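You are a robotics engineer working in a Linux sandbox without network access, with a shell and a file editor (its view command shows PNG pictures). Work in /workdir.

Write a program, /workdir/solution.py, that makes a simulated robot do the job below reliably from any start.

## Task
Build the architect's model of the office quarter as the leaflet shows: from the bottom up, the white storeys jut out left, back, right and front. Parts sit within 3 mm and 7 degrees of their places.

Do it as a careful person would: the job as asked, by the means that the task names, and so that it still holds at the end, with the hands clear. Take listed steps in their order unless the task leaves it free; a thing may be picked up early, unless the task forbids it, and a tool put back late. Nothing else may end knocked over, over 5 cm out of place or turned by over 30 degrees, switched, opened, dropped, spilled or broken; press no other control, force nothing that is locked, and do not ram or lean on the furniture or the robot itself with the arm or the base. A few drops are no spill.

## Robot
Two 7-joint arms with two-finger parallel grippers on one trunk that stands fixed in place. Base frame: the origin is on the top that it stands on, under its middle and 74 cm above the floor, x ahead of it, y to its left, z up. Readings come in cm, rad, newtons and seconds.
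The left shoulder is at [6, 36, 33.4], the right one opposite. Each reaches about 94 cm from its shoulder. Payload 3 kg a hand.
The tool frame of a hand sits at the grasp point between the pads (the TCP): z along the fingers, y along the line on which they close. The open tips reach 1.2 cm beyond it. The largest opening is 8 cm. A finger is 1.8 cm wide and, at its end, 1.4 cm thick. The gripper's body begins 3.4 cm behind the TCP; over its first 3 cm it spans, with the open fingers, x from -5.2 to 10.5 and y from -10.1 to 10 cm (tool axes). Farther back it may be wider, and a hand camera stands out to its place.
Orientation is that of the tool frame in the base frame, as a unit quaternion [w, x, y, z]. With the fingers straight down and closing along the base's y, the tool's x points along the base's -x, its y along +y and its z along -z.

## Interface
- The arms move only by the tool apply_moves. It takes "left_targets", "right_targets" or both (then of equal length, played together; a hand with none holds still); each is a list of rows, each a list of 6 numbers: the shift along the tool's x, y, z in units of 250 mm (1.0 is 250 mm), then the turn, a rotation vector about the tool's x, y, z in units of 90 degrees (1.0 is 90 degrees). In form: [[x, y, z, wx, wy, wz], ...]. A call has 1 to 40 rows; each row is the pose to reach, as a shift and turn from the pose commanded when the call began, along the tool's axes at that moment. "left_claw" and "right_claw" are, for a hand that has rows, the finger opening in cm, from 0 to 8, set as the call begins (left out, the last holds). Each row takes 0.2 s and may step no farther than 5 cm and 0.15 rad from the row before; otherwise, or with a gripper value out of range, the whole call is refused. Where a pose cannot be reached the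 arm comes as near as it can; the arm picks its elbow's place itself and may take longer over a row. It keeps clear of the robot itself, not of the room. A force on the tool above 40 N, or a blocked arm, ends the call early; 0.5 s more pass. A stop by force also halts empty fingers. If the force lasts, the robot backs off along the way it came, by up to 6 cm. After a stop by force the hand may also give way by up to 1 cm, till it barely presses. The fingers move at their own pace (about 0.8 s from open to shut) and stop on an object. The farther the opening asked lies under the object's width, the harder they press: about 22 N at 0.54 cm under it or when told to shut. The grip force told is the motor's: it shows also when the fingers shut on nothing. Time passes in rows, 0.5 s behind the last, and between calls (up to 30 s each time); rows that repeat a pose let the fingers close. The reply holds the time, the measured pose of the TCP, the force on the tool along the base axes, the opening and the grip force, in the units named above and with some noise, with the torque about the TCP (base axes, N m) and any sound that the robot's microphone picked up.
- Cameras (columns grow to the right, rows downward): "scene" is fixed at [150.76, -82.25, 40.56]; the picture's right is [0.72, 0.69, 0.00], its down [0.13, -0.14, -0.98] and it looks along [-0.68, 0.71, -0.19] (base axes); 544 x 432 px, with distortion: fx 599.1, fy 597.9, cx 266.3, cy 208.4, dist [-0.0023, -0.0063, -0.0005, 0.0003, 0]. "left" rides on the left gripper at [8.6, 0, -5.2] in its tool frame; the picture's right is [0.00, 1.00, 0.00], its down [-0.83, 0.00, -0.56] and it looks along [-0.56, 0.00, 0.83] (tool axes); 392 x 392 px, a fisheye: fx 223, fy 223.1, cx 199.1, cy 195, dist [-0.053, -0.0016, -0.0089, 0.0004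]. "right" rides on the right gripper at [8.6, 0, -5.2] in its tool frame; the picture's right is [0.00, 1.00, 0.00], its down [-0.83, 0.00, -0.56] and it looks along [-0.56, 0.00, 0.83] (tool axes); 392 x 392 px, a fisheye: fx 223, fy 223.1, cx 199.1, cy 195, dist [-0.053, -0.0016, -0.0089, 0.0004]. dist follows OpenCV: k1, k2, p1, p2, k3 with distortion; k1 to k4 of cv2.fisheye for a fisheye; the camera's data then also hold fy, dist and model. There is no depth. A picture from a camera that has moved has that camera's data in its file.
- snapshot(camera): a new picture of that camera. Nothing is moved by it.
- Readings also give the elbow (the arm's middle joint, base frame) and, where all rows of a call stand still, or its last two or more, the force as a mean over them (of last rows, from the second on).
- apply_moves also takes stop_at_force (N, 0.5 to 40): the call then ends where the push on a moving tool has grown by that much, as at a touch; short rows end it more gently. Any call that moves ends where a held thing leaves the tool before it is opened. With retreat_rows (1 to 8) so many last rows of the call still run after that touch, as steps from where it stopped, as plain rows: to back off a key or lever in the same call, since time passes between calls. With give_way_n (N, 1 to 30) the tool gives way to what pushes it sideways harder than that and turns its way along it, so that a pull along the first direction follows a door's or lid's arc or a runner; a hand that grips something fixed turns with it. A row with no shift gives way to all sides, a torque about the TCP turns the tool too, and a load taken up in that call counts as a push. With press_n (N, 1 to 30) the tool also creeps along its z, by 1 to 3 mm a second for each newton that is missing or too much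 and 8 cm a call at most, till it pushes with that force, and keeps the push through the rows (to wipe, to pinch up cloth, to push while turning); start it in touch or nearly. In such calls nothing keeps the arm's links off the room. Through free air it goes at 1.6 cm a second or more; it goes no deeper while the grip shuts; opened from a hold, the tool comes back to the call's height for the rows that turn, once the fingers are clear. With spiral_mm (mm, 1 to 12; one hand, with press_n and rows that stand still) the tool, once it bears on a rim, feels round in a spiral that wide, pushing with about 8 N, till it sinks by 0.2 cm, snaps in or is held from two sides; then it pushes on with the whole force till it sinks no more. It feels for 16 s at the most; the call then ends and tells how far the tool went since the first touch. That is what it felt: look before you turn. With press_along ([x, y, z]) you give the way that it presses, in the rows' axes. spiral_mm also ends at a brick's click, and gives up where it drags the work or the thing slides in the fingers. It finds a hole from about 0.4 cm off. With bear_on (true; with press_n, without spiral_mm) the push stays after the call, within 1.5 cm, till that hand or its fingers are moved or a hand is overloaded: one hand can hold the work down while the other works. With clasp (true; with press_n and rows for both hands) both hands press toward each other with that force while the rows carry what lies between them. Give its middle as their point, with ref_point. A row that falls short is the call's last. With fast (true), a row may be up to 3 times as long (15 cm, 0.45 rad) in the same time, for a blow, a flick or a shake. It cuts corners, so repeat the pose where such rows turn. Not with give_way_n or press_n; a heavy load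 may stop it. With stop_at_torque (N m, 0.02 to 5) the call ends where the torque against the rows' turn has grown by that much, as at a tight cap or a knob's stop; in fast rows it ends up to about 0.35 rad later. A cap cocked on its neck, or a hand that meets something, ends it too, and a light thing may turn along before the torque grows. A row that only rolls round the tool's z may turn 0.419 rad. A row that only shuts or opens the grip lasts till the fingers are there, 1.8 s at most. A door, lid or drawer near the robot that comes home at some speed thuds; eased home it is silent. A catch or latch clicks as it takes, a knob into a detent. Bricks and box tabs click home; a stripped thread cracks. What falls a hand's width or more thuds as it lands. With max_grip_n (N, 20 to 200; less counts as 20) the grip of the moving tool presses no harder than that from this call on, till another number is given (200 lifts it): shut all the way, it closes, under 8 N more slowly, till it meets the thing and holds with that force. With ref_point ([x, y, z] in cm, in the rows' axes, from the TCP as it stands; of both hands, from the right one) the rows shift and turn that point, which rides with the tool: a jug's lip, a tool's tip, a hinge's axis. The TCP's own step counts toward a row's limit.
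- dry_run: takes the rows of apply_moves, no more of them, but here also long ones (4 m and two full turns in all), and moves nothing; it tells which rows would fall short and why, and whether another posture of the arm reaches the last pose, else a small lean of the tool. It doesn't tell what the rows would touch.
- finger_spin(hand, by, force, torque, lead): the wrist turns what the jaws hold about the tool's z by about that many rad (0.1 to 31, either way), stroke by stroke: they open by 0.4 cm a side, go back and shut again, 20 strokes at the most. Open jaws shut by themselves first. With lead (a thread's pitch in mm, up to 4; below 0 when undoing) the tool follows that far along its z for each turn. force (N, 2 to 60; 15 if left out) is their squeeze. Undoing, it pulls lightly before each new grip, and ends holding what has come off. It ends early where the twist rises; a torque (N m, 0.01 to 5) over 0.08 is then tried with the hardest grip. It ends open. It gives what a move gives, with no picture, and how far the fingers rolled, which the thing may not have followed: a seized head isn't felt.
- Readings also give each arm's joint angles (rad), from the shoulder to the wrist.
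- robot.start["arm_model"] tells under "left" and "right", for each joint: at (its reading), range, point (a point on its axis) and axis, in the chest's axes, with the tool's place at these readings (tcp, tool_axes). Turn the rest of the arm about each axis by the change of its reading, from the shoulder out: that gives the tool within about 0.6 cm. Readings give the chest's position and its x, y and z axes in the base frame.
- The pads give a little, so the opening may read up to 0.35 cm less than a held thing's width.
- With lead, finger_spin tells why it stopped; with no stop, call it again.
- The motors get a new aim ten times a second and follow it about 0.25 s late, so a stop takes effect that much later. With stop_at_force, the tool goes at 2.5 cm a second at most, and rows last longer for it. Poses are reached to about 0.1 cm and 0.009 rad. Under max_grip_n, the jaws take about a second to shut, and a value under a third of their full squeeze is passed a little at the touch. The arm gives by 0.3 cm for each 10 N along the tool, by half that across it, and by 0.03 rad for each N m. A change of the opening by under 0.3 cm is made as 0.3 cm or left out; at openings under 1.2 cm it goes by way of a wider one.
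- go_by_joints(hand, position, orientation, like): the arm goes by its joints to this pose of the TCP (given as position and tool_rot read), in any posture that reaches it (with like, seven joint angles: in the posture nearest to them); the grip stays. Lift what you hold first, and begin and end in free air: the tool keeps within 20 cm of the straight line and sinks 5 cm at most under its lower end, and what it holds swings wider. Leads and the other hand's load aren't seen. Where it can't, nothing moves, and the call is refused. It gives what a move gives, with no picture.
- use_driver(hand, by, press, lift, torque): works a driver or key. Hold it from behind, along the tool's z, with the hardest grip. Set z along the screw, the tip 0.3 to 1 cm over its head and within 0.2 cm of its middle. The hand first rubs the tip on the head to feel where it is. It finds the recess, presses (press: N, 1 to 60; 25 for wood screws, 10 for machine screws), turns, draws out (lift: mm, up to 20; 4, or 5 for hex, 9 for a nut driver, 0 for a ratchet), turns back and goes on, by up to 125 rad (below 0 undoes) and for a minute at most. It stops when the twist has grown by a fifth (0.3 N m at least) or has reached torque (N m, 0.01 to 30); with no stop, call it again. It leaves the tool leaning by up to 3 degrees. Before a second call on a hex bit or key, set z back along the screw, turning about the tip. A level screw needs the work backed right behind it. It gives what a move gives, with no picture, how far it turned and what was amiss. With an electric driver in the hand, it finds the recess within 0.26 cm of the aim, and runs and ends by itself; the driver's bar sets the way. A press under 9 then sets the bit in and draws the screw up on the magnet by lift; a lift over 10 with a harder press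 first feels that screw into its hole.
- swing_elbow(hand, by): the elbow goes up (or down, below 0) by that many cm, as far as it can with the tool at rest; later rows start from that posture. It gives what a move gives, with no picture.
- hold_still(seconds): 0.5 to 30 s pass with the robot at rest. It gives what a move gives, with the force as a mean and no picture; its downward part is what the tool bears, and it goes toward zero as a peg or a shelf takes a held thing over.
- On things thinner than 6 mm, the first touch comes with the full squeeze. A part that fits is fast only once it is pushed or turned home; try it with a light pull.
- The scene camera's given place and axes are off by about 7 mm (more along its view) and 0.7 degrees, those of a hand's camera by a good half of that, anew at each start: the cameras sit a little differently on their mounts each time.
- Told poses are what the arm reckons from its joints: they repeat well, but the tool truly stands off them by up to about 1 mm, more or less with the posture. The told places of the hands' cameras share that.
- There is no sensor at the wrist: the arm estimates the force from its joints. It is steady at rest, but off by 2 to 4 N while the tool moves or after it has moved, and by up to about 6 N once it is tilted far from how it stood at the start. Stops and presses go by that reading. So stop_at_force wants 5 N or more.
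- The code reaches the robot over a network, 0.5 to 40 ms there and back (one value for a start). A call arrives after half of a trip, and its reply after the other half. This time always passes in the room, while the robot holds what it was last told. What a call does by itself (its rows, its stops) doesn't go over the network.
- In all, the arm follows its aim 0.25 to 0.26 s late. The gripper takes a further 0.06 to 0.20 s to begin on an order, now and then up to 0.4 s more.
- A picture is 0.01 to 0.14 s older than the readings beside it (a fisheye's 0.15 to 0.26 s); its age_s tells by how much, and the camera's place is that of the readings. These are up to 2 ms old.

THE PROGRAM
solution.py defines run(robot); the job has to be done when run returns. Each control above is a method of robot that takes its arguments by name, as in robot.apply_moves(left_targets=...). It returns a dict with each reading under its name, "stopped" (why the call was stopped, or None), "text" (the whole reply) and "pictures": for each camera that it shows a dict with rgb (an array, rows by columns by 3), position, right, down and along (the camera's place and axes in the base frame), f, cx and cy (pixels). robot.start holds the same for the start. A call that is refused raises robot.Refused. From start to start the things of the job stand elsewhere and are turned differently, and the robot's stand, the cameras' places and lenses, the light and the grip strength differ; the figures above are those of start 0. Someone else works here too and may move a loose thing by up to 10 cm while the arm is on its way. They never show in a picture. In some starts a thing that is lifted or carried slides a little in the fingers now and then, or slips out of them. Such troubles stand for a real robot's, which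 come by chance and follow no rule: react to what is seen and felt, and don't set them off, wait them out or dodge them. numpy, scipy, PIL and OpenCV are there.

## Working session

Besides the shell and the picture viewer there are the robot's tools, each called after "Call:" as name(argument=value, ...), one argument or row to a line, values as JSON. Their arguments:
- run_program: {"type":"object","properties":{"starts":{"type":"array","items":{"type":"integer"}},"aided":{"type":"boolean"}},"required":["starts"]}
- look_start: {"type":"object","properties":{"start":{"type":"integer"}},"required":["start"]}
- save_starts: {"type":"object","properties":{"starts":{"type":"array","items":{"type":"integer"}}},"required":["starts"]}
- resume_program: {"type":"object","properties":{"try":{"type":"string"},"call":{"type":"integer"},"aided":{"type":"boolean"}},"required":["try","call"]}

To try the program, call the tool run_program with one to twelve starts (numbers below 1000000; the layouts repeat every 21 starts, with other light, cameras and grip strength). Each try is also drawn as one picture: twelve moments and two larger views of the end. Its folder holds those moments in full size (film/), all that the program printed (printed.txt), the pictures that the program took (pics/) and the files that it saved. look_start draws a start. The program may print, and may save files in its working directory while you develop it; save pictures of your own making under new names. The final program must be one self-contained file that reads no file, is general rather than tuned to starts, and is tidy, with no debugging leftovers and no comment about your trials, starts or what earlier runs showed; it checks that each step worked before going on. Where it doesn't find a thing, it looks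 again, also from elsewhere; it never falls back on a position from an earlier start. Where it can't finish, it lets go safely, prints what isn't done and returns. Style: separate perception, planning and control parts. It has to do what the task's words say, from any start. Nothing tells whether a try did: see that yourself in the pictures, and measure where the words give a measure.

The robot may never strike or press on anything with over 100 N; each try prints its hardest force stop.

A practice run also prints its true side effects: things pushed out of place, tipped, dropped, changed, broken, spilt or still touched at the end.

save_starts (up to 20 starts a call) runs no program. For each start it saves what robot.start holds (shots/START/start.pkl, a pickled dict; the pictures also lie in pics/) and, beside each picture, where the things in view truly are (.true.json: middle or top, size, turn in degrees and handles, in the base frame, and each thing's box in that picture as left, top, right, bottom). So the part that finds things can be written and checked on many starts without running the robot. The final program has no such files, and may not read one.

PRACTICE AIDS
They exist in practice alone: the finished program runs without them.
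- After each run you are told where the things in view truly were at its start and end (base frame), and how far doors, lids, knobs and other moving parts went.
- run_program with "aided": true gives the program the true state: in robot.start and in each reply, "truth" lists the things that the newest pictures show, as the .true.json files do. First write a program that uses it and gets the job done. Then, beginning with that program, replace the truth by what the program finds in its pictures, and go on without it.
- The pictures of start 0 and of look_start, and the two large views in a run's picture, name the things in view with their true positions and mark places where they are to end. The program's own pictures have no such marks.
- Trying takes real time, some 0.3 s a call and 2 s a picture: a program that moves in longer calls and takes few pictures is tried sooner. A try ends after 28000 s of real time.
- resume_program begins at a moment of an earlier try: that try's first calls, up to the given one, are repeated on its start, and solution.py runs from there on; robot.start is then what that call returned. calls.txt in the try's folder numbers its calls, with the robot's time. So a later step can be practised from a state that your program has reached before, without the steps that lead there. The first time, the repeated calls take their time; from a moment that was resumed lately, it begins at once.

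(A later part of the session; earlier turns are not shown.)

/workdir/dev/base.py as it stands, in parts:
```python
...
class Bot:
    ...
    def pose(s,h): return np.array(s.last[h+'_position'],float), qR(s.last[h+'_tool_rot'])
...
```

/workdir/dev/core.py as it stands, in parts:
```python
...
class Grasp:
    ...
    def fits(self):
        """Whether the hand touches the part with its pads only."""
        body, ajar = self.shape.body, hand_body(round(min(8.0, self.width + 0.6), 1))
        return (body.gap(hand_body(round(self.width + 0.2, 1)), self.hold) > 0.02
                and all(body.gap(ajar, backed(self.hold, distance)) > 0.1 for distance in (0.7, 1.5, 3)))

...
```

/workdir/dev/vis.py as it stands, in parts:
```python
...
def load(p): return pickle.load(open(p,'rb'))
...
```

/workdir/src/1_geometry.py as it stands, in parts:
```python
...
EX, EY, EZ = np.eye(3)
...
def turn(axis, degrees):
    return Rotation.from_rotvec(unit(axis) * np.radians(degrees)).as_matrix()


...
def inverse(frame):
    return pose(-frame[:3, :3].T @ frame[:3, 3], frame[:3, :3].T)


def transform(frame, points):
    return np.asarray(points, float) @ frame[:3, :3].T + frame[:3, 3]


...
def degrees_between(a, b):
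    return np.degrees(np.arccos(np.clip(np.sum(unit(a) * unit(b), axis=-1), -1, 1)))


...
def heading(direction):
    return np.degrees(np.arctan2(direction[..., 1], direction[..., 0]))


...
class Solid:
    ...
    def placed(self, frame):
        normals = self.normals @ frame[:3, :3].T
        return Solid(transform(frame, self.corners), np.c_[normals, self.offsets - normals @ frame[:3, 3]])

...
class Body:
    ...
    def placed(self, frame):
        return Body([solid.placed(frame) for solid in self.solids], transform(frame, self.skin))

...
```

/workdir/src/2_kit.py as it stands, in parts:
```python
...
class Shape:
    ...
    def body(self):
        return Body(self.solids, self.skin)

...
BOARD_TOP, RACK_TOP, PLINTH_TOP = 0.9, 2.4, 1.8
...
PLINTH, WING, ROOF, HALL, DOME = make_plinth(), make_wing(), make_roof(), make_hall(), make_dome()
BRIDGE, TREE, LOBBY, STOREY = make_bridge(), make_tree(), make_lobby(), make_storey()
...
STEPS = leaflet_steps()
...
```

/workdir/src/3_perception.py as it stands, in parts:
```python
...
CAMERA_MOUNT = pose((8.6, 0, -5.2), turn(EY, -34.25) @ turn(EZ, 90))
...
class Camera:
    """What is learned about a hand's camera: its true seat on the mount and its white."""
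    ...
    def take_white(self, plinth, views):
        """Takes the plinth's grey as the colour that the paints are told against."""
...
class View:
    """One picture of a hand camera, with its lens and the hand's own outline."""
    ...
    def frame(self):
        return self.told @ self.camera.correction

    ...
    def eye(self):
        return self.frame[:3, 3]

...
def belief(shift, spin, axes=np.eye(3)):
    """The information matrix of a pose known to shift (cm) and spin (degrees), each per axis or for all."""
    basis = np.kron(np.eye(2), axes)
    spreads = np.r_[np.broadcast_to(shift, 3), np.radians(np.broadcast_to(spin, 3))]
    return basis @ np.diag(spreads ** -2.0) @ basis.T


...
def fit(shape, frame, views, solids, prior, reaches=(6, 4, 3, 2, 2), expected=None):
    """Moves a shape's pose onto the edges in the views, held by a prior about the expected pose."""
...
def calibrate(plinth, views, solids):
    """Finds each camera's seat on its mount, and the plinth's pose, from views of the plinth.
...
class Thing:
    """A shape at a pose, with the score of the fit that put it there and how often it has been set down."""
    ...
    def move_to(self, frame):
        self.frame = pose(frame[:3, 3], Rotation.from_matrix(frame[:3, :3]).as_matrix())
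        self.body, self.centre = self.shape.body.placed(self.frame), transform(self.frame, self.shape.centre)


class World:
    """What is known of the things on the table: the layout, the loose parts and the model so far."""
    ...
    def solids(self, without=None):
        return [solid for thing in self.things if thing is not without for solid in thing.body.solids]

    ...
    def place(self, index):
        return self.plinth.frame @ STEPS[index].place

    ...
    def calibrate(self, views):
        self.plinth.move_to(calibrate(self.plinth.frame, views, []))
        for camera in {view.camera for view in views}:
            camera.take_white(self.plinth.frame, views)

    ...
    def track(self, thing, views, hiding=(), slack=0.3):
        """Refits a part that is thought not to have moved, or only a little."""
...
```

```bash
cd /workdir && sed -n 275,290p src/2_kit.py && sed -n 376,411p src/2_kit.py && cat src/5_control.py && cat > dev/post.py <<'E'
"""Offline measurement of a clean run from its pics/."""
from data import *
import json
from PIL import Image
def load_pic(f):
    p=json.load(open(f[:-4]+'.json')); p={k:(np.array(v) if isinstance(v,list) else v) for k,v in p.items()}
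    p['rgb']=np.array(Image.open(f).convert('RGB')); return p
class Post:
    def __init__(s,d,plinth0):
        s.d='/workdir/runs/'+d; s.cams={'left':Camera(),'right':Camera()}
        s.files=[f for f in sorted(glob.glob(s.d+'/pics/*.png')) if not os.path.basename(f).startswith('000')]
        s.P0=pose((*plinth0[:2],BOARD_TOP),turn(EZ,plinth0[2]))
        V=[s.view(i) for i in range(32)]
        good=[]
        for v in V:
            d=s.P0[:3,3]-v.eye
            if degrees_between(d,v.frame[:3,2])<22 and np.linalg.norm(d)<32: good.append(v)
        for c in s.cams.values(): c.take_white(s.P0,good)
        s.P0=calibrate(s.P0,good,[])
        for c in s.cams.values(): c.take_white(s.P0,good)
    def view(s,i,opening=8.0):
        f=s.files[i]; p=load_pic(f); side=f[:-4].split('_')[-1]
        axes=Rotation.from_matrix(np.c_[p['right'],p['down'],p['along']]).as_matrix()
        tool=pose(p['position'],axes)@inverse(CAMERA_MOUNT)
        v=View(p,s.cams[side],tool,opening); v.pic=p; v.name=os.path.basename(f)[:-4]; return v
    def world(s,plinth,upto=len(STEPS)):
        W=World(); W.plinth=Thing(PLINTH,pose((*plinth[:2],BOARD_TOP),turn(EZ,plinth[2])))
        for i in range(upto): W.seated[i]=Thing(STEPS[i].shape,W.place(i))
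        return W
    def register(s,v,W):
        """Moves the view so that the plinth fits."""
        r=fit(PLINTH,W.plinth.frame,[v],W.solids(W.plinth),belief((0.4,0.4,0.15),(0.2,0.2,1.5)))
        ch=W.plinth.frame@inverse(r.frame); v.told=ch@v.told; v.blockers=[b.placed(ch) for b in v.blockers]
        return r
    def trees(s,V,W):
        out=[]
        for i in range(len(STEPS)):
            if STEPS[i].shape is TREE and i in W.seated:
                t=W.seated[i]; r=W.track(t,V); r=fit(TREE,r.frame,V,W.solids(t),belief((.3,.3,.1),(8,8,5)),(3,2,2))
                off=transform(inverse(W.place(i))@r.frame,TREE.anchor)-TREE.anchor
                out.append((STEPS[i].name,off,degrees_between(r.frame[:3,2],EZ),r.score,r.seen,r.frame))
        return out
E
cat > dev/t_post.py <<'E'
from post import *
R={1018:((47.6,9.3,-3),(47.6,9.3,-3)),1019:((49,12.8,90),(48.7,12.3,88)),1020:((48.5,10.9,90),(48.6,10.9,90)),1021:((49,12.8,90),)*2,1022:((48.9,12,90),(49,12,90)),1023:((51.4,9.2,-91),)*2,1024:((48.3,15.4,90),(48.4,15.4,90)),1025:((49,12.8,90),(47.8,12.5,85)),1026:((49,12.8,90),)*2,1027:((49,12.8,90),)*2}
if __name__=='__main__':
  for s in (map(int,sys.argv[1:]) if sys.argv[1:] else R):
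    p=Post('021_start%d'%s,R[s][0]); W=p.world(R[s][1])
    n=len(p.files); V=[p.view(i) for i in range(n-9,n)]
    V=[v for v in V if v.eye[2]>12 and p.register(v,W).score>.25]
    print(s,len(V),'views')
    for name,off,tilt,sc,seen,_ in p.trees(V,W): print('   ',name,'crown off',off.round(2),'|xy| %.2f'%np.hypot(*off[:2]),'tilt %.1f score %.2f seen %.0f'%(tilt,sc,seen))
E
cd dev && time python t_post.py
```

```text
def make_tree():
    shape = Shape("tree", 0, 0.25)
    shape.add_round([(0.5, 2.2), (1.0, 2.55), (1.15, 3.2), (1.15, 3.7), (1.02, 4.3), (0.65, 4.8), (0.05, 5.0)], "leaf")
    shape.add_round(PEG_TIP + [(PEG_RADIUS, 2.2)], "bark")
    shape.grips = [Grip((0, 0, 3.45), None, 2.3, 0, (0,)), Grip((0, 0, 3.45), None, 2.3, 1.2, (0.4,)),
                   Grip((0, 0, 0.95), None, 0.54, 1.0, (0, 0.45)),
                   Grip((0, 0, 0.5), None, 0.54, 2.0, (0, 0.45)), Grip((0, 0, 3.45), None, 2.3, 2.0, (0.7,), False),
                   Grip((0, 0, 3.45), turn(EX, 25) @ EY, 2.6, 2.0, (0.2, 0.6), False),
                   Grip((0, 0, 3.45), turn(EX, 45) @ EY, 2.7, 3.0, (0.2, 0.6), False),
                   Grip((0, -0.5, 3.8), turn(EX, 60) @ EY, 2.85, 4.0, (0.2, 0.6), False),
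                   Grip((0, 0, 0.95), None, 0.54, 3.0, (0.7,), False),
                   Grip((0, 0, 0.1), None, 0.54, 3.0, (0.45, 0.7), False),
                   Grip((0, 0, 2.5), EZ, 5.0, 5.0, (0, 0.6), False)]
    return shape.finish()

# A step of the leaflet: the part's place in the plinth's frame (x to the right, y to the back),
# the index of the step whose part carries it, and how far it sinks over a stud or into a hole.
Step = namedtuple("Step", "name shape place carrier depth")


def leaflet_steps():
    steps = []

    def stack(site, layers):
        height, carrier = PLINTH_TOP, None
        for name, shape, yaw in layers:
            depth = {TREE: TREE_DEPTH, BRIDGE: BRIDGE_DEPTH, SPIRE: SPIRE_DEPTH}.get(shape)
            steps.append(Step(name, shape, pose((*site, height - (depth or 0)), turn(EZ, yaw)), carrier,
                              depth or STUD_HEIGHT))
            height, carrier = height + shape.solids[0].corners[:, 2].max(), len(steps) - 1

    stack(WING_SITE, [("lower wing floor", WING, 0), ("upper wing floor", WING, 0), ("solar roof", ROOF, 0)])
    stack(HALL_SITE, [("round hall", HALL, 0), ("dome", DOME, 0)])
    stack(BRIDGE_SITE, [("footbridge", BRIDGE, 0)])
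    for number, site in enumerate(TREE_SITES, 1):
        stack(site, [(f"tree {number}", TREE, 0)])
    stack(TOWER_SITE, [("lobby block", LOBBY, 0),
                       ("storey jutting left", STOREY, 180), ("storey jutting back", STOREY, 90),
                       ("storey jutting right", STOREY, 0), ("storey jutting front", STOREY, -90),
                       ("roof garden", GARDEN, 0), ("tower top", TOP, 0), ("spire", SPIRE, 0)])
    return steps


STEPS = leaflet_steps()

# The parts by kind, from the plainest to tell apart to the hardest.
KIT = {shape: sum(step.shape is shape for step in STEPS)
       for shape in (WING, ROOF, DOME, BRIDGE, TOP, GARDEN, TREE, LOBBY, HALL, STOREY, SPIRE)}


# ======================================================================================
# Control
# ======================================================================================

TOUCH_FORCE, PRESS_FORCE = 8.0, 20.0
SQUEEZE = 1.0
GIVE_PER_NEWTON = 0.03


class Trouble(Exception):
    """Something did not go as planned. The spot, if there is one, is where to look again."""

    def __init__(self, text, spot=None):
        super().__init__(text)
        self.spot = spot


class Moved(Trouble):
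    """A thing is not where it was."""


class Missed(Trouble):
    """A hand did not get hold of a part."""


class NoWay(Trouble):
    """A hand has no clear way to its goal."""


class Driver:
    """Moves the arms and keeps their readings."""

    def __init__(self, robot):
        self.robot = robot
        start = robot.start
        chest = pose(start["chest position"], np.array(start["chest axes"]).T)
        self.arms = [Arm(side, start["arm_model"][side], chest) for side in ("left", "right")]
        self.read(start)
        for arm in self.arms:
            arm.commanded = arm.tool

    def read(self, reply):
        for arm in self.arms:
            rotation = Rotation.from_quat(np.roll(reply[f"{arm.side}_tool_rot"], -1)).as_matrix()
            arm.tool = pose(reply[f"{arm.side}_position"], rotation)
            arm.joints = np.array(reply[f"{arm.side}_joint angles"])
            arm.opening, arm.squeeze = reply[f"{arm.side}_opening"], reply[f"{arm.side}_grasp_force"]
            arm.bearing = reply[f"{arm.side}_ft_force"][2]

    def picture(self, arm):
        return View(self.robot.snapshot(camera=arm.side)["pictures"][arm.side], arm.camera, arm.tool, arm.opening)

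    @staticmethod
    def grips(arm, width):
        return arm.squeeze > 5 and max(width - 0.6, 0.08) < arm.opening < width + 0.4

    def check_loads(self):
        for arm in self.arms:
            if arm.load and not self.grips(arm, arm.load.grasp.width):
                name, spot, arm.load = arm.load.thing.shape.name, arm.load_frame[:3, 3], None
                raise Trouble(f"the {name} slipped out of the fingers", spot)

    def command(self, name, **arguments):
        """Makes a call and takes in its readings. Returns why it was stopped, or None."""
        try:
            reply = getattr(self.robot, name)(**arguments)
        except self.robot.Refused as refusal:
            raise Trouble(f"a move was refused: {refusal}") from refusal
        self.read(reply)
        return reply["stopped"]

    def play(self, arm, tools, opening=None, **options):
        """Runs through tool poses, in as few calls as may be. Returns why it was stopped, or None.

        Rows count from the pose last commanded, which is reckoned from both the rows and the readings.
        """
        if opening is not None:
            options[f"{arm.side}_claw"] = float(np.clip(opening, 0, 8))
        while tools:
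            steps = inverse(arm.commanded) @ np.array(tools[:40])
            spins = Rotation.from_matrix(steps[:, :3, :3]).as_rotvec()
            count = np.argmax(np.r_[np.linalg.norm(spins, axis=1) > 2.6, True])
            rows = np.c_[steps[:, :3, 3] / 25, spins / (np.pi / 2)][:count].round(7)
            stopped = self.command("apply_moves", **{f"{arm.side}_targets": rows.tolist()}, **options)
            short = twist_between(arm.tool, tools[count - 1])
            arm.commanded = arm.tool if stopped else twisted(arm.tool, 0.65 * short, arm.tool[:3, 3])
            if not stopped and (np.linalg.norm(short[:3]) > 0.8 or np.linalg.norm(short[3:]) > 0.05):
                stopped = "the arm fell short"
                arm.commanded = tools[count - 1] if arm.bearing > TOUCH_FORCE else arm.tool
            self.check_loads()
            if stopped:
                return stopped
            tools = tools[count:]
        return None

    def travel(self, arm, tools, opening=None):
        """Follows tool poses through free air and comes to rest."""
        stopped = self.play(arm, tools + (tools[-1:] or [arm.tool]) * 2, opening)
        if stopped:
            raise Trouble(f"the {arm.side} arm did not get through: {stopped}", arm.tool[:3, 3])

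    @staticmethod
    def line(start, goal, stride):
        twist = twist_between(start, goal)
        count = int(np.ceil(max(np.linalg.norm(twist[:3]) / stride, np.linalg.norm(twist[3:]) / 0.05, 1)))
        return [twisted(start, twist * (row + 1) / count, start[:3, 3]) for row in range(count)]

    def glide(self, arm, goal, stride=1.0):
        """Goes straight and slowly to a tool pose, where nothing is expected in the way."""
        self.travel(arm, self.line(arm.commanded, goal, stride))

    def feel(self, arm, goal, stride, force=TOUCH_FORCE):
        """Goes straight towards a tool pose. Tells whether a touch ended that."""
        return bool(self.play(arm, self.line(arm.commanded, goal, stride) + [goal] * 2, stop_at_force=force))

    def feel_round(self, arm, force):
        """Presses straight down and feels round in a spiral for a hole."""
        self.play(arm, [arm.commanded] * 2, press_n=force, spiral_mm=4, press_along=(-EZ @ arm.tool[:3, :3]).tolist())

    def relieve(self, arm, lift=0.0):
        """Raises the hand till it no longer bears on its load, and by a lift more."""
        rise = np.clip(GIVE_PER_NEWTON * arm.bearing, 0, 0.8) + lift
        if rise > 0.1:
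            goal = raised(arm.commanded, rise)
            self.play(arm, self.line(arm.commanded, goal, 0.2) + [goal] * 2)
            arm.commanded = arm.tool

    def raise_elbow(self, arm):
        """Takes up the posture with the elbow on top, at the same tool pose."""
        orientation = np.roll(Rotation.from_matrix(arm.tool[:3, :3]).as_quat(), 1)
        with contextlib.suppress(Trouble):
            self.command("go_by_joints", hand=arm.side, position=arm.tool[:3, 3].tolist(),
                         orientation=orientation.tolist(),
                         like=arm.postures(arm.tool[None])[0][0].tolist())
        arm.commanded = arm.tool
        self.check_loads()

    def set_opening(self, arm, opening):
        self.play(arm, [arm.commanded] * 2, opening)

    def close_on(self, arm, width):
        """Closes the fingers on a thing of a width. Tells whether they hold it."""
        self.set_opening(arm, width - SQUEEZE)
        if not self.grips(arm, width):
            self.command("hold_still", seconds=1.0)
        return self.grips(arm, width)

    def release(self, arm, opening):
        arm.load = None
        self.set_opening(arm, opening)
        if arm.opening < opening - 0.3:
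            self.command("hold_still", seconds=1.0)


1018 5 views
    tree 1 crown off [ 0.03  0.03 -0.05] |xy| 0.04 tilt 0.4 score 0.56 seen 81
    tree 2 crown off [-0.01 -0.01 -0.01] |xy| 0.01 tilt 3.1 score 0.52 seen 78
    tree 3 crown off [-0.03 -0.01 -0.03] |xy| 0.03 tilt 1.9 score 0.60 seen 64
    tree 4 crown off [-0.02 -0.01 -0.01] |xy| 0.02 tilt 3.8 score 0.50 seen 89
1019 8 views
    tree 1 crown off [-0.02  0.03 -0.04] |xy| 0.04 tilt 4.3 score 0.57 seen 140
    tree 2 crown off [-0.02 -0.07 -0.04] |xy| 0.08 tilt 2.8 score 0.50 seen 85
    tree 3 crown off [-0.03 -0.05 -0.02] |xy| 0.05 tilt 1.3 score 0.59 seen 64
    tree 4 crown off [-0.02 -0.01 -0.05] |xy| 0.02 tilt 2.6 score 0.50 seen 79
1020 8 views
    tree 1 crown off [ 0.01  0.03 -0.04] |xy| 0.03 tilt 5.2 score 0.59 seen 146
    tree 2 crown off [-0.02 -0.09 -0.02] |xy| 0.09 tilt 1.4 score 0.47 seen 95
    tree 3 crown off [-0.02 -0.04 -0.02] |xy| 0.04 tilt 2.9 score 0.54 seen 66
    tree 4 crown off [ 0.01 -0.01 -0.03] |xy| 0.01 tilt 2.4 score 0.45 seen 103
1021 8 views
    tree 1 crown off [ 0.    0.04 -0.05] |xy| 0.04 tilt 0.8 score 0.55 seen 136
    tree 2 crown off [-0.05 -0.03 -0.04] |xy| 0.06 tilt 1.9 score 0.57 seen 168
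    tree 3 crown off [-0.05  0.01 -0.04] |xy| 0.05 tilt 3.7 score 0.59 seen 156
    tree 4 crown off [-0.03 -0.07 -0.05] |xy| 0.08 tilt 0.2 score 0.42 seen 128
1022 4 views
    tree 1 crown off [ 0.04 -0.02 -0.03] |xy| 0.04 tilt 1.9 score 0.52 seen 80
    tree 2 crown off [ 0.02 -0.06 -0.04] |xy| 0.06 tilt 2.8 score 0.53 seen 79
    tree 3 crown off [-0.02  0.02 -0.05] |xy| 0.02 tilt 1.7 score 0.57 seen 64
    tree 4 crown off [-0.01 -0.01 -0.05] |xy| 0.01 tilt 2.9 score 0.47 seen 69
1023 9 views
    tree 1 crown off [-0.01  0.03 -0.03] |xy| 0.03 tilt 5.8 score 0.54 seen 183
    tree 2 crown off [ 0.    0.01 -0.  ] |xy| 0.01 tilt 5.1 score 0.61 seen 214
    tree 3 crown off [-0.18  0.09  0.02] |xy| 0.20 tilt 3.3 score 0.59 seen 182
    tree 4 crown off [-0.05 -0.03  0.01] |xy| 0.05 tilt 0.9 score 0.58 seen 214
1024 6 views
    tree 1 crown off [-0.02  0.04 -0.05] |xy| 0.04 tilt 1.1 score 0.57 seen 86
    tree 2 crown off [-0.   -0.06  0.  ] |xy| 0.06 tilt 1.3 score 0.51 seen 113
    tree 3 crown off [-0.01 -0.05 -0.  ] |xy| 0.05 tilt 2.6 score 0.55 seen 95
    tree 4 crown off [ 0.02 -0.03 -0.03] |xy| 0.04 tilt 2.4 score 0.47 seen 101
1025 7 views
    tree 1 crown off [ 0.05  0.04 -0.02] |xy| 0.07 tilt 0.7 score 0.42 seen 149
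    tree 2 crown off [-0.01 -0.08  0.01] |xy| 0.08 tilt 4.8 score 0.50 seen 173
    tree 3 crown off [-0.   -0.02  0.  ] |xy| 0.02 tilt 1.7 score 0.50 seen 161
    tree 4 crown off [-0.09 -0.   -0.03] |xy| 0.09 tilt 4.3 score 0.40 seen 174
1026 8 views
    tree 1 crown off [ 0.01  0.03 -0.02] |xy| 0.04 tilt 2.9 score 0.61 seen 144
    tree 2 crown off [-0.01  0.01 -0.03] |xy| 0.01 tilt 3.4 score 0.54 seen 87
    tree 3 crown off [ 0.   -0.06 -0.02] |xy| 0.06 tilt 3.2 score 0.59 seen 66
    tree 4 crown off [-0.06 -0.04 -0.04] |xy| 0.07 tilt 2.5 score 0.49 seen 89
1027 8 views
    tree 1 crown off [-0.01  0.04 -0.02] |xy| 0.04 tilt 3.7 score 0.59 seen 142
    tree 2 crown off [-0.02 -0.07 -0.04] |xy| 0.07 tilt 1.5 score 0.50 seen 98
    tree 3 crown off [-0.02 -0.05 -0.03] |xy| 0.05 tilt 0.7 score 0.57 seen 65
    tree 4 crown off [-0.04 -0.06 -0.03] |xy| 0.07 tilt 2.5 score 0.50 seen 98
real	0m14.118s
user	0m16.687s
sys	0m0.244s
```

```bash
cd /workdir/dev && cat > endcheck.py <<'E'
"""Checks the true end poses (x, y, z, yaw) against the places on the plinth."""
from data import *
def check(s,txt):
    T=[]
    for item in txt.split(';'):
        *name,x,y,z,a=item.split(); T.append((' '.join(name),np.array([x,y,z],float),float(a)))
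    _,c,a=T[0]; P=pose((*c[:2],BOARD_TOP),turn(EZ,a)); worst=(0,''),(0,''); used=set()
    for name,c,a in T[1:]:
        d,i=min((np.linalg.norm(transform(P@st.place,st.shape.centre)[:2]-c[:2])+abs(transform(P@st.place,st.shape.centre)[2]-c[2]),i) for i,st in enumerate(STEPS) if name in st.shape.name)
        assert i not in used; used.add(i)
        st=STEPS[i]; d=np.linalg.norm(transform(P@st.place,st.shape.centre)-c)
        per=360/st.shape.symmetry if st.shape.symmetry else None
        da=abs((a-heading((P@st.place)[:3,0])+per/2)%per-per/2) if per else 0
        worst=max(worst[0],(d,st.name)),max(worst[1],(da,st.name))
    print(s,len(used),'parts; worst %.2f cm (%s), %.0f deg (%s)'%(*worst[0],*worst[1]))
if __name__=='__main__':
    for line in open(sys.argv[1]):
        s,txt=line.split(':'); check(s,txt)
E
cat > end021.txt <<'E'
1018: plinth 47.6 9.3 2.2 -3; lobby 41.9 13.1 4.2 177; storey 41.8 11.8 13.6 -93; storey 43.2 13.0 11.3 -3; storey 40.6 13.1 6.5 177; storey 42.0 14.3 8.9 87; garden 41.9 13.0 15.6 87; top 41.9 13.0 17.3 177; spire 41.9 13.0 20.4 53; wing 54.8 14.9 4.1 177; wing 54.8 14.9 6.1 -3; solar 54.8 14.9 7.5 177; hall 55.2 3.3 4.2 35; dome 55.2 3.3 6.4 129; bridge 47.4 4.3 3.3 177; tree 41.5 2.2 4.1 -94
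1019: plinth 48.7 12.3 2.2 88; lobby 45.0 6.5 4.2 178; storey 45.1 7.8 11.3 88; storey 45.0 5.2 6.5 -93; storey 43.7 6.6 8.9 177; storey 46.3 6.4 13.6 -2; garden 45.0 6.5 15.6 -2; top 45.1 6.5 17.3 -92; spire 45.1 6.5 20.4 -31; wing 43.0 19.3 6.1 -92; wing 43.0 19.3 4.1 -92; solar 43.0 19.3 7.5 88; hall 54.5 19.8 4.2 66; dome 54.5 19.8 6.4 78; bridge 53.7 12.1 3.3 -92; tree 55.8 6.2 4.1 -2
1020: plinth 48.6 10.9 2.2 90; lobby 45.1 4.9 4.2 90; storey 45.2 6.3 11.3 90; storey 45.2 3.7 6.5 -90; storey 43.9 5.0 8.9 -180; storey 46.5 5.0 13.6 0; garden 45.2 4.9 15.6 90; top 45.3 4.9 17.3 -180; spire 45.3 4.9 20.4 110; wing 42.6 17.7 4.1 90; wing 42.6 17.7 6.1 90; solar 42.6 17.7 7.5 90; hall 54.1 18.7 4.2 178; dome 54.1 18.7 6.4 53; bridge 53.5 11.0 3.3 -90; tree 56.0 5.2 4.1 1
1021: plinth 49.0 12.8 2.2 90; lobby 45.6 6.8 4.2 -90; storey 45.6 8.1 11.3 90; storey 45.6 5.5 6.5 -90; storey 46.9 6.8 13.6 0; storey 44.3 6.8 8.9 -180; garden 45.6 6.7 15.6 90; top 45.6 6.8 17.3 -180; spire 45.6 6.8 20.4 -144; wing 43.0 19.6 6.1 -90; wing 43.1 19.6 4.1 -90; solar 43.0 19.5 7.5 90; hall 54.6 20.6 4.2 -79; dome 54.6 20.5 6.4 67; bridge 54.1 12.8 3.3 -90; tree 56.5 7.0 4.1 31
1022: plinth 49.0 12.0 2.2 90; lobby 45.5 6.0 4.2 -180; storey 45.5 7.3 11.3 90; storey 46.8 6.0 13.6 1; storey 44.2 6.0 8.9 -180; storey 45.6 4.7 6.5 -90; garden 45.5 5.9 15.6 91; top 45.5 5.9 17.3 0; spire 45.5 6.0 20.4 -141; wing 43.0 18.7 4.1 90; wing 43.0 18.8 6.1 -90; solar 43.0 18.8 7.5 -90; hall 54.5 19.8 4.2 99; dome 54.5 19.8 6.4 123; bridge 53.9 12.0 3.3 90; tree 52.4 2.0 4.1 -76
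1023: plinth 51.4 9.2 2.2 -91; lobby 55.0 15.1 4.2 179; storey 53.7 15.2 13.6 179; storey 55.0 13.9 11.3 -91; storey 55.1 16.4 6.5 89; storey 56.3 15.1 8.9 -1; garden 55.0 15.1 15.6 179; top 55.0 15.1 17.3 -1; spire 55.0 15.1 20.4 -73; wing 57.3 2.3 4.1 -91; wing 57.3 2.3 6.1 89; solar 57.3 2.3 7.5 -91; hall 45.8 1.5 4.2 -87; dome 45.9 1.5 6.4 -107; bridge 46.5 9.3 3.3 -91; tree 44.1 15.2 4.1 -153
1024: plinth 48.4 15.4 2.2 90; lobby 44.9 9.4 4.2 0; storey 44.9 8.1 6.5 -90; storey 46.2 9.5 13.6 0; storey 43.6 9.5 8.9 180; storey 44.9 10.8 11.3 90; garden 45.0 9.5 15.6 90; top 45.0 9.4 17.3 0; spire 45.0 9.4 20.4 -179; wing 42.4 22.2 6.1 -90; wing 42.4 22.2 4.1 -90; solar 42.5 22.2 7.5 -90; hall 53.9 23.2 4.2 79; dome 53.9 23.2 6.4 -94; bridge 53.3 15.3 3.3 90; tree 55.8 9.6 4.1 179
1025: plinth 47.8 12.5 2.2 85; lobby 43.8 6.8 4.2 175; storey 43.9 8.2 11.3 86; storey 45.2 6.7 13.6 -4; storey 42.5 7.0 8.9 175; storey 43.7 5.6 6.5 -94; garden 43.9 6.8 15.6 175; top 43.9 6.8 17.3 -95; spire 44.0 6.9 20.4 82; wing 42.4 19.7 6.1 85; wing 42.4 19.7 4.1 -95; solar 42.4 19.7 7.5 -95; hall 53.9 19.8 4.2 -99; dome 53.8 19.8 6.4 136; bridge 52.8 12.1 3.3 85; tree 54.6 6.1 4.1 100
1026: plinth 49.0 12.8 2.2 90; lobby 45.6 6.9 4.2 180; storey 45.6 5.6 6.5 -90; storey 46.9 6.9 13.6 0; storey 44.3 6.9 8.9 -180; storey 45.6 8.2 11.3 90; garden 45.6 6.9 15.6 90; top 45.6 6.8 17.3 0; spire 45.6 6.8 20.4 -145; wing 43.0 19.6 6.1 -90; wing 43.1 19.6 4.1 -90; solar 43.0 19.6 7.5 90; hall 54.6 20.6 4.2 29; dome 54.6 20.5 6.4 53; bridge 54.1 12.8 3.3 -90; tree 48.6 19.8 4.1 4
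1027: plinth 49.0 12.8 2.2 90; lobby 45.6 6.9 4.2 -180; storey 45.7 8.2 11.3 90; storey 45.6 5.6 6.5 -90; storey 44.3 6.9 8.9 -180; storey 46.9 6.9 13.6 0; garden 45.6 6.9 15.6 90; top 45.7 6.9 17.3 180; spire 45.7 6.9 20.4 -112; wing 43.1 19.6 4.1 -90; wing 43.1 19.6 6.1 90; solar 43.1 19.6 7.5 90; hall 54.6 20.6 4.2 -149; dome 54.6 20.6 6.4 90; bridge 54.1 12.8 3.3 90; tree 52.5 2.9 4.1 -29
E
python endcheck.py end021.txt
cat > t_series.py <<'E'
from t_post import *
s=int(sys.argv[1]); p=Post('021_start%d'%s,R[s][0]); a,b=int(sys.argv[2]),int(sys.argv[3])
cur=p.P0
for i,f in enumerate(p.files):
    n=int(os.path.basename(f).split('_')[0])
    if n>b: break
    v=p.view(i,8.0)
    W=World(); W.plinth=Thing(PLINTH,cur)
    r=fit(PLINTH,cur,[v],[],belief((0.4,0.4,0.08),(0.12,0.12,1.5)))
    if r.score>.25 and r.seen>40: cur=pose((*r.frame[:2,3],BOARD_TOP),turn(EZ,heading(r.frame[:3,0])))
    if n<a: continue
    out=''
    if r.score>.2 and r.seen>30:
        W.plinth.move_to(r.frame)
        for k in (6,7,8,9):
            t=Thing(TREE,W.place(k)); q=fit(TREE,t.frame,[v],W.plinth.body.solids,belief((.3,.3,.03),(4,4,5)))
            off=transform(inverse(W.place(k))@q.frame,TREE.anchor)-TREE.anchor
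            out+=' | %5.2f %5.2f'%tuple(off[:2]) if q.score>.35 and q.seen>6 else ' |            '
    print(v.name.ljust(9),'tcp',v.tool[:3,3].round(0),'plinth %.2f %.2f %.1f (%.2f %3.0f)'%(*r.frame[:2,3],heading(r.frame[:3,0]),r.score,r.seen),out)
E
python t_series.py 1023 225 470
```

```text
1018 15 parts; worst 0.18 cm (storey jutting back), 0 deg (storey jutting left)
1019 15 parts; worst 0.14 cm (storey jutting back), 1 deg (storey jutting back)
1020 15 parts; worst 0.20 cm (tower top), 0 deg (storey jutting left)
1021 15 parts; worst 0.15 cm (roof garden), 0 deg (storey jutting left)
1022 15 parts; worst 0.11 cm (storey jutting left), 1 deg (roof garden)
1023 15 parts; worst 0.14 cm (dome), 0 deg (storey jutting front)
1024 15 parts; worst 0.15 cm (roof garden), 0 deg (storey jutting left)
1025 15 parts; worst 0.22 cm (spire), 1 deg (storey jutting left)
1026 15 parts; worst 0.15 cm (storey jutting left), 0 deg (storey jutting left)
1027 15 parts; worst 0.23 cm (storey jutting right), 0 deg (storey jutting left)
225_left  tcp [52.  2. 10.] plinth 51.53 9.17 -91.0 (0.47 305)  |             |             |             |            
227_left  tcp [52.  2.  8.] plinth 51.56 9.16 -91.0 (0.38 271)  |             |             |             |            
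230_left  tcp [52.  2.  5.] plinth 51.57 9.18 -91.0 (0.27 242)  |             |             |             |            
235_left  tcp [52.  2. 12.] plinth 51.55 9.17 -91.0 (0.46 349)  |  0.01 -0.03 |             |             |            
240_right tcp [66.  5. 12.] plinth 51.39 9.16 -91.0 (0.34 180)  | -0.02  0.13 |             |             |            
243_right tcp [66.  5.  8.] plinth 51.45 9.12 -90.8 (0.08 132) 
249_right tcp [44. 19. 10.] plinth 51.47 9.14 -91.0 (0.63 233)  |             |             |             |            
251_right tcp [44. 19.  8.] plinth 51.47 9.16 -91.0 (0.57 204)  |             |             |             |            
256_right tcp [44. 19.  7.] plinth 51.46 9.19 -91.0 (0.53 192)  |             |             |             |            
260_right tcp [44. 20.  5.] plinth 51.45 9.18 -90.9 (0.44 169)  |             |             |             |            
266_right tcp [44. 19. 13.] plinth 51.43 9.16 -90.9 (0.58 259)  |             | -0.13  0.17 |             |            
270_left  tcp [48. 20. 11.] plinth 51.50 9.09 -91.0 (0.43 267)  | -0.00  0.00 | -0.16  0.23 |             |            
272_left  tcp [41. 18. 12.] plinth 51.51 9.12 -90.9 (0.43 327)  | -0.04 -0.03 | -0.15  0.18 |             |            
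276_right tcp [46. 17. 12.] plinth 51.45 9.17 -90.9 (0.52 202)  |             | -0.12  0.22 |             |            
278_right tcp [45. 20. 12.] plinth 51.44 9.18 -90.9 (0.59 265)  |             | -0.10  0.16 |             |            
281_right tcp [44. 19.  8.] plinth 51.45 9.16 -90.9 (0.57 215)  |             | -0.14  0.18 |             |            
286_right tcp [44. 19.  5.] plinth 51.45 9.18 -90.9 (0.45 173)  |             | -0.16  0.11 |             |            
292_right tcp [44. 19. 13.] plinth 51.45 9.15 -90.9 (0.57 278)  |             |  0.07 -0.00 |             |            
295_left  tcp [58. 34.  9.] plinth 51.47 9.16 -91.0 (0.27 119)  |             |  0.02  0.09 |             |            
298_left  tcp [58. 34.  5.] plinth 51.49 9.19 -91.2 (0.23  51)  |             |             |             |            
305_left  tcp [ 53. -12.  15.] plinth 51.47 9.16 -91.0 (0.00   0) 
307_right tcp [ 55. -19.  21.] plinth 51.46 9.17 -91.1 (0.25 241)  |  0.04  0.06 |             |             |            
310_right tcp [ 54. -16.  19.] plinth 51.53 9.29 -91.1 (0.25 242)  |  0.07  0.02 |  0.04  0.01 |             |            
319_right tcp [48. 19. 10.] plinth 51.45 9.16 -90.9 (0.56 259)  |             |  0.03 -0.01 |             |            
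321_right tcp [48. 19.  8.] plinth 51.46 9.18 -91.0 (0.52 236)  |             |  0.01 -0.01 |             |            
326_right tcp [48. 19.  7.] plinth 51.43 9.17 -91.0 (0.49 226)  |             |  0.03 -0.02 |             |            
330_right tcp [48. 19.  5.] plinth 51.47 9.17 -91.0 (0.42 196)  |             |  0.02 -0.01 |             |            
337_right tcp [48. 19. 13.] plinth 51.46 9.17 -91.0 (0.51 291)  | -0.07  0.04 |  0.06 -0.01 | -0.12  0.06 |            
339_right tcp [70. -4. 10.] plinth 51.39 9.21 -90.9 (0.19 278) 
342_right tcp [69. -4.  6.] plinth 51.34 9.22 -90.8 (0.14 183) 
349_right tcp [ 53. -12.  15.] plinth 51.45 9.28 -91.0 (0.25 244)  |  0.05  0.02 |  0.02  0.04 |  0.02  0.15 |            
351_left  tcp [56. -5. 21.] plinth 51.45 9.18 -90.9 (0.13  20) 
354_left  tcp [55. -7. 18.] plinth 51.45 9.28 -91.0 (0.00   0) 
362_left  tcp [44. 15. 10.] plinth 51.55 9.13 -90.9 (0.21 336)  | -0.00  0.01 |  0.02 -0.03 | -0.17  0.10 |            
364_left  tcp [44. 15.  8.] plinth 51.57 9.13 -91.0 (0.25 300)  |             |  0.04 -0.00 | -0.18  0.10 |            
368_left  tcp [44. 15.  5.] plinth 51.56 9.11 -90.9 (0.23 203)  |             | -0.01 -0.03 | -0.20  0.10 |            
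374_left  tcp [45. 15. 12.] plinth 51.52 9.09 -91.0 (0.34 346)  | -0.00  0.02 | -0.00 -0.00 | -0.18  0.11 | -0.07 -0.04
378_right tcp [67. -9.  9.] plinth 51.36 9.23 -90.8 (0.42  38)  |             |             |             |            
384_right tcp [55. 15.  8.] plinth 51.40 9.16 -90.9 (0.28 254)  |             |  0.00  0.02 |             | -0.02 -0.02
386_right tcp [55. 15.  6.] plinth 51.37 9.17 -90.9 (0.29 215)  |             |  0.07  0.07 |             |  0.01  0.07
392_right tcp [55. 15. 11.] plinth 51.40 9.16 -90.9 (0.29 293)  | -0.11  0.07 |  0.01  0.01 | -0.15  0.13 | -0.04 -0.04
394_right tcp [58. -9. 10.] plinth 51.36 9.25 -90.8 (0.18 269) 
400_right tcp [55. 16. 11.] plinth 51.42 9.14 -90.9 (0.29 268)  |             |  0.03  0.03 |             | -0.03 -0.03
402_right tcp [55. 16.  8.] plinth 51.40 9.16 -90.9 (0.30 249)  |             |  0.00  0.01 |             | -0.03 -0.01
409_right tcp [55. 16. 13.] plinth 51.39 9.16 -90.9 (0.35 285)  | -0.12  0.07 |  0.03  0.03 | -0.18  0.13 | -0.04 -0.03
411_right tcp [ 51. -21.   9.] plinth 51.46 9.19 -91.1 (0.34 141)  |             |             |             |            
417_right tcp [56. 15. 13.] plinth 51.43 9.15 -90.9 (0.28 338)  | -0.06  0.02 |  0.01  0.04 | -0.06  0.05 | -0.05  0.06
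419_right tcp [56. 15. 11.] plinth 51.44 9.16 -90.9 (0.27 314)  | -0.05  0.03 |  0.09  0.12 | -0.04  0.07 | -0.06  0.09
425_right tcp [56. 15. 16.] plinth 51.44 9.14 -91.0 (0.28 373)  | -0.02  0.03 |  0.06  0.05 | -0.08  0.04 | -0.05  0.02
427_right tcp [ 59. -21.   9.] plinth 51.39 9.18 -91.0 (0.28 144)  |             |             |             |            
434_right tcp [55. 14. 15.] plinth 51.41 9.16 -90.9 (0.23 333)  | -0.00 -0.02 |  0.04  0.04 |             | -0.02 -0.01
436_right tcp [55. 14. 13.] plinth 51.40 9.16 -90.9 (0.23 320)  | -0.01 -0.01 |  0.02  0.04 |             | -0.03 -0.02
441_right tcp [55. 14. 18.] plinth 51.43 9.16 -90.9 (0.27 345)  |  0.00 -0.01 |  0.03  0.01 | -0.16  0.13 | -0.03 -0.04
443_right tcp [ 67. -20.  10.] plinth 51.42 9.16 -91.2 (0.24 103)  |             |             |             |            
449_right tcp [54. 15. 18.] plinth 51.42 9.12 -90.8 (0.17 383) 
451_right tcp [54. 15. 16.] plinth 51.40 9.14 -90.9 (0.16 383) 
458_right tcp [54. 15. 21.] plinth 51.42 9.17 -90.9 (0.18 383) 
462_left  tcp [ 50. -10.   9.] plinth 51.53 9.13 -90.9 (0.32  99)  |  0.13 -0.03 |             |             |            
468_left  tcp [55. 15. 20.] plinth 51.50 9.10 -90.9 (0.24 383)  | -0.06 -0.00 |  0.05  0.05 | -0.10  0.03 | -0.06 -0.02
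470_left  tcp [55. 15. 18.] plinth 51.52 9.13 -90.9 (0.22 383)  | -0.03  0.00 |  0.05  0.04 | -0.11  0.04 | -0.06 -0.02
```

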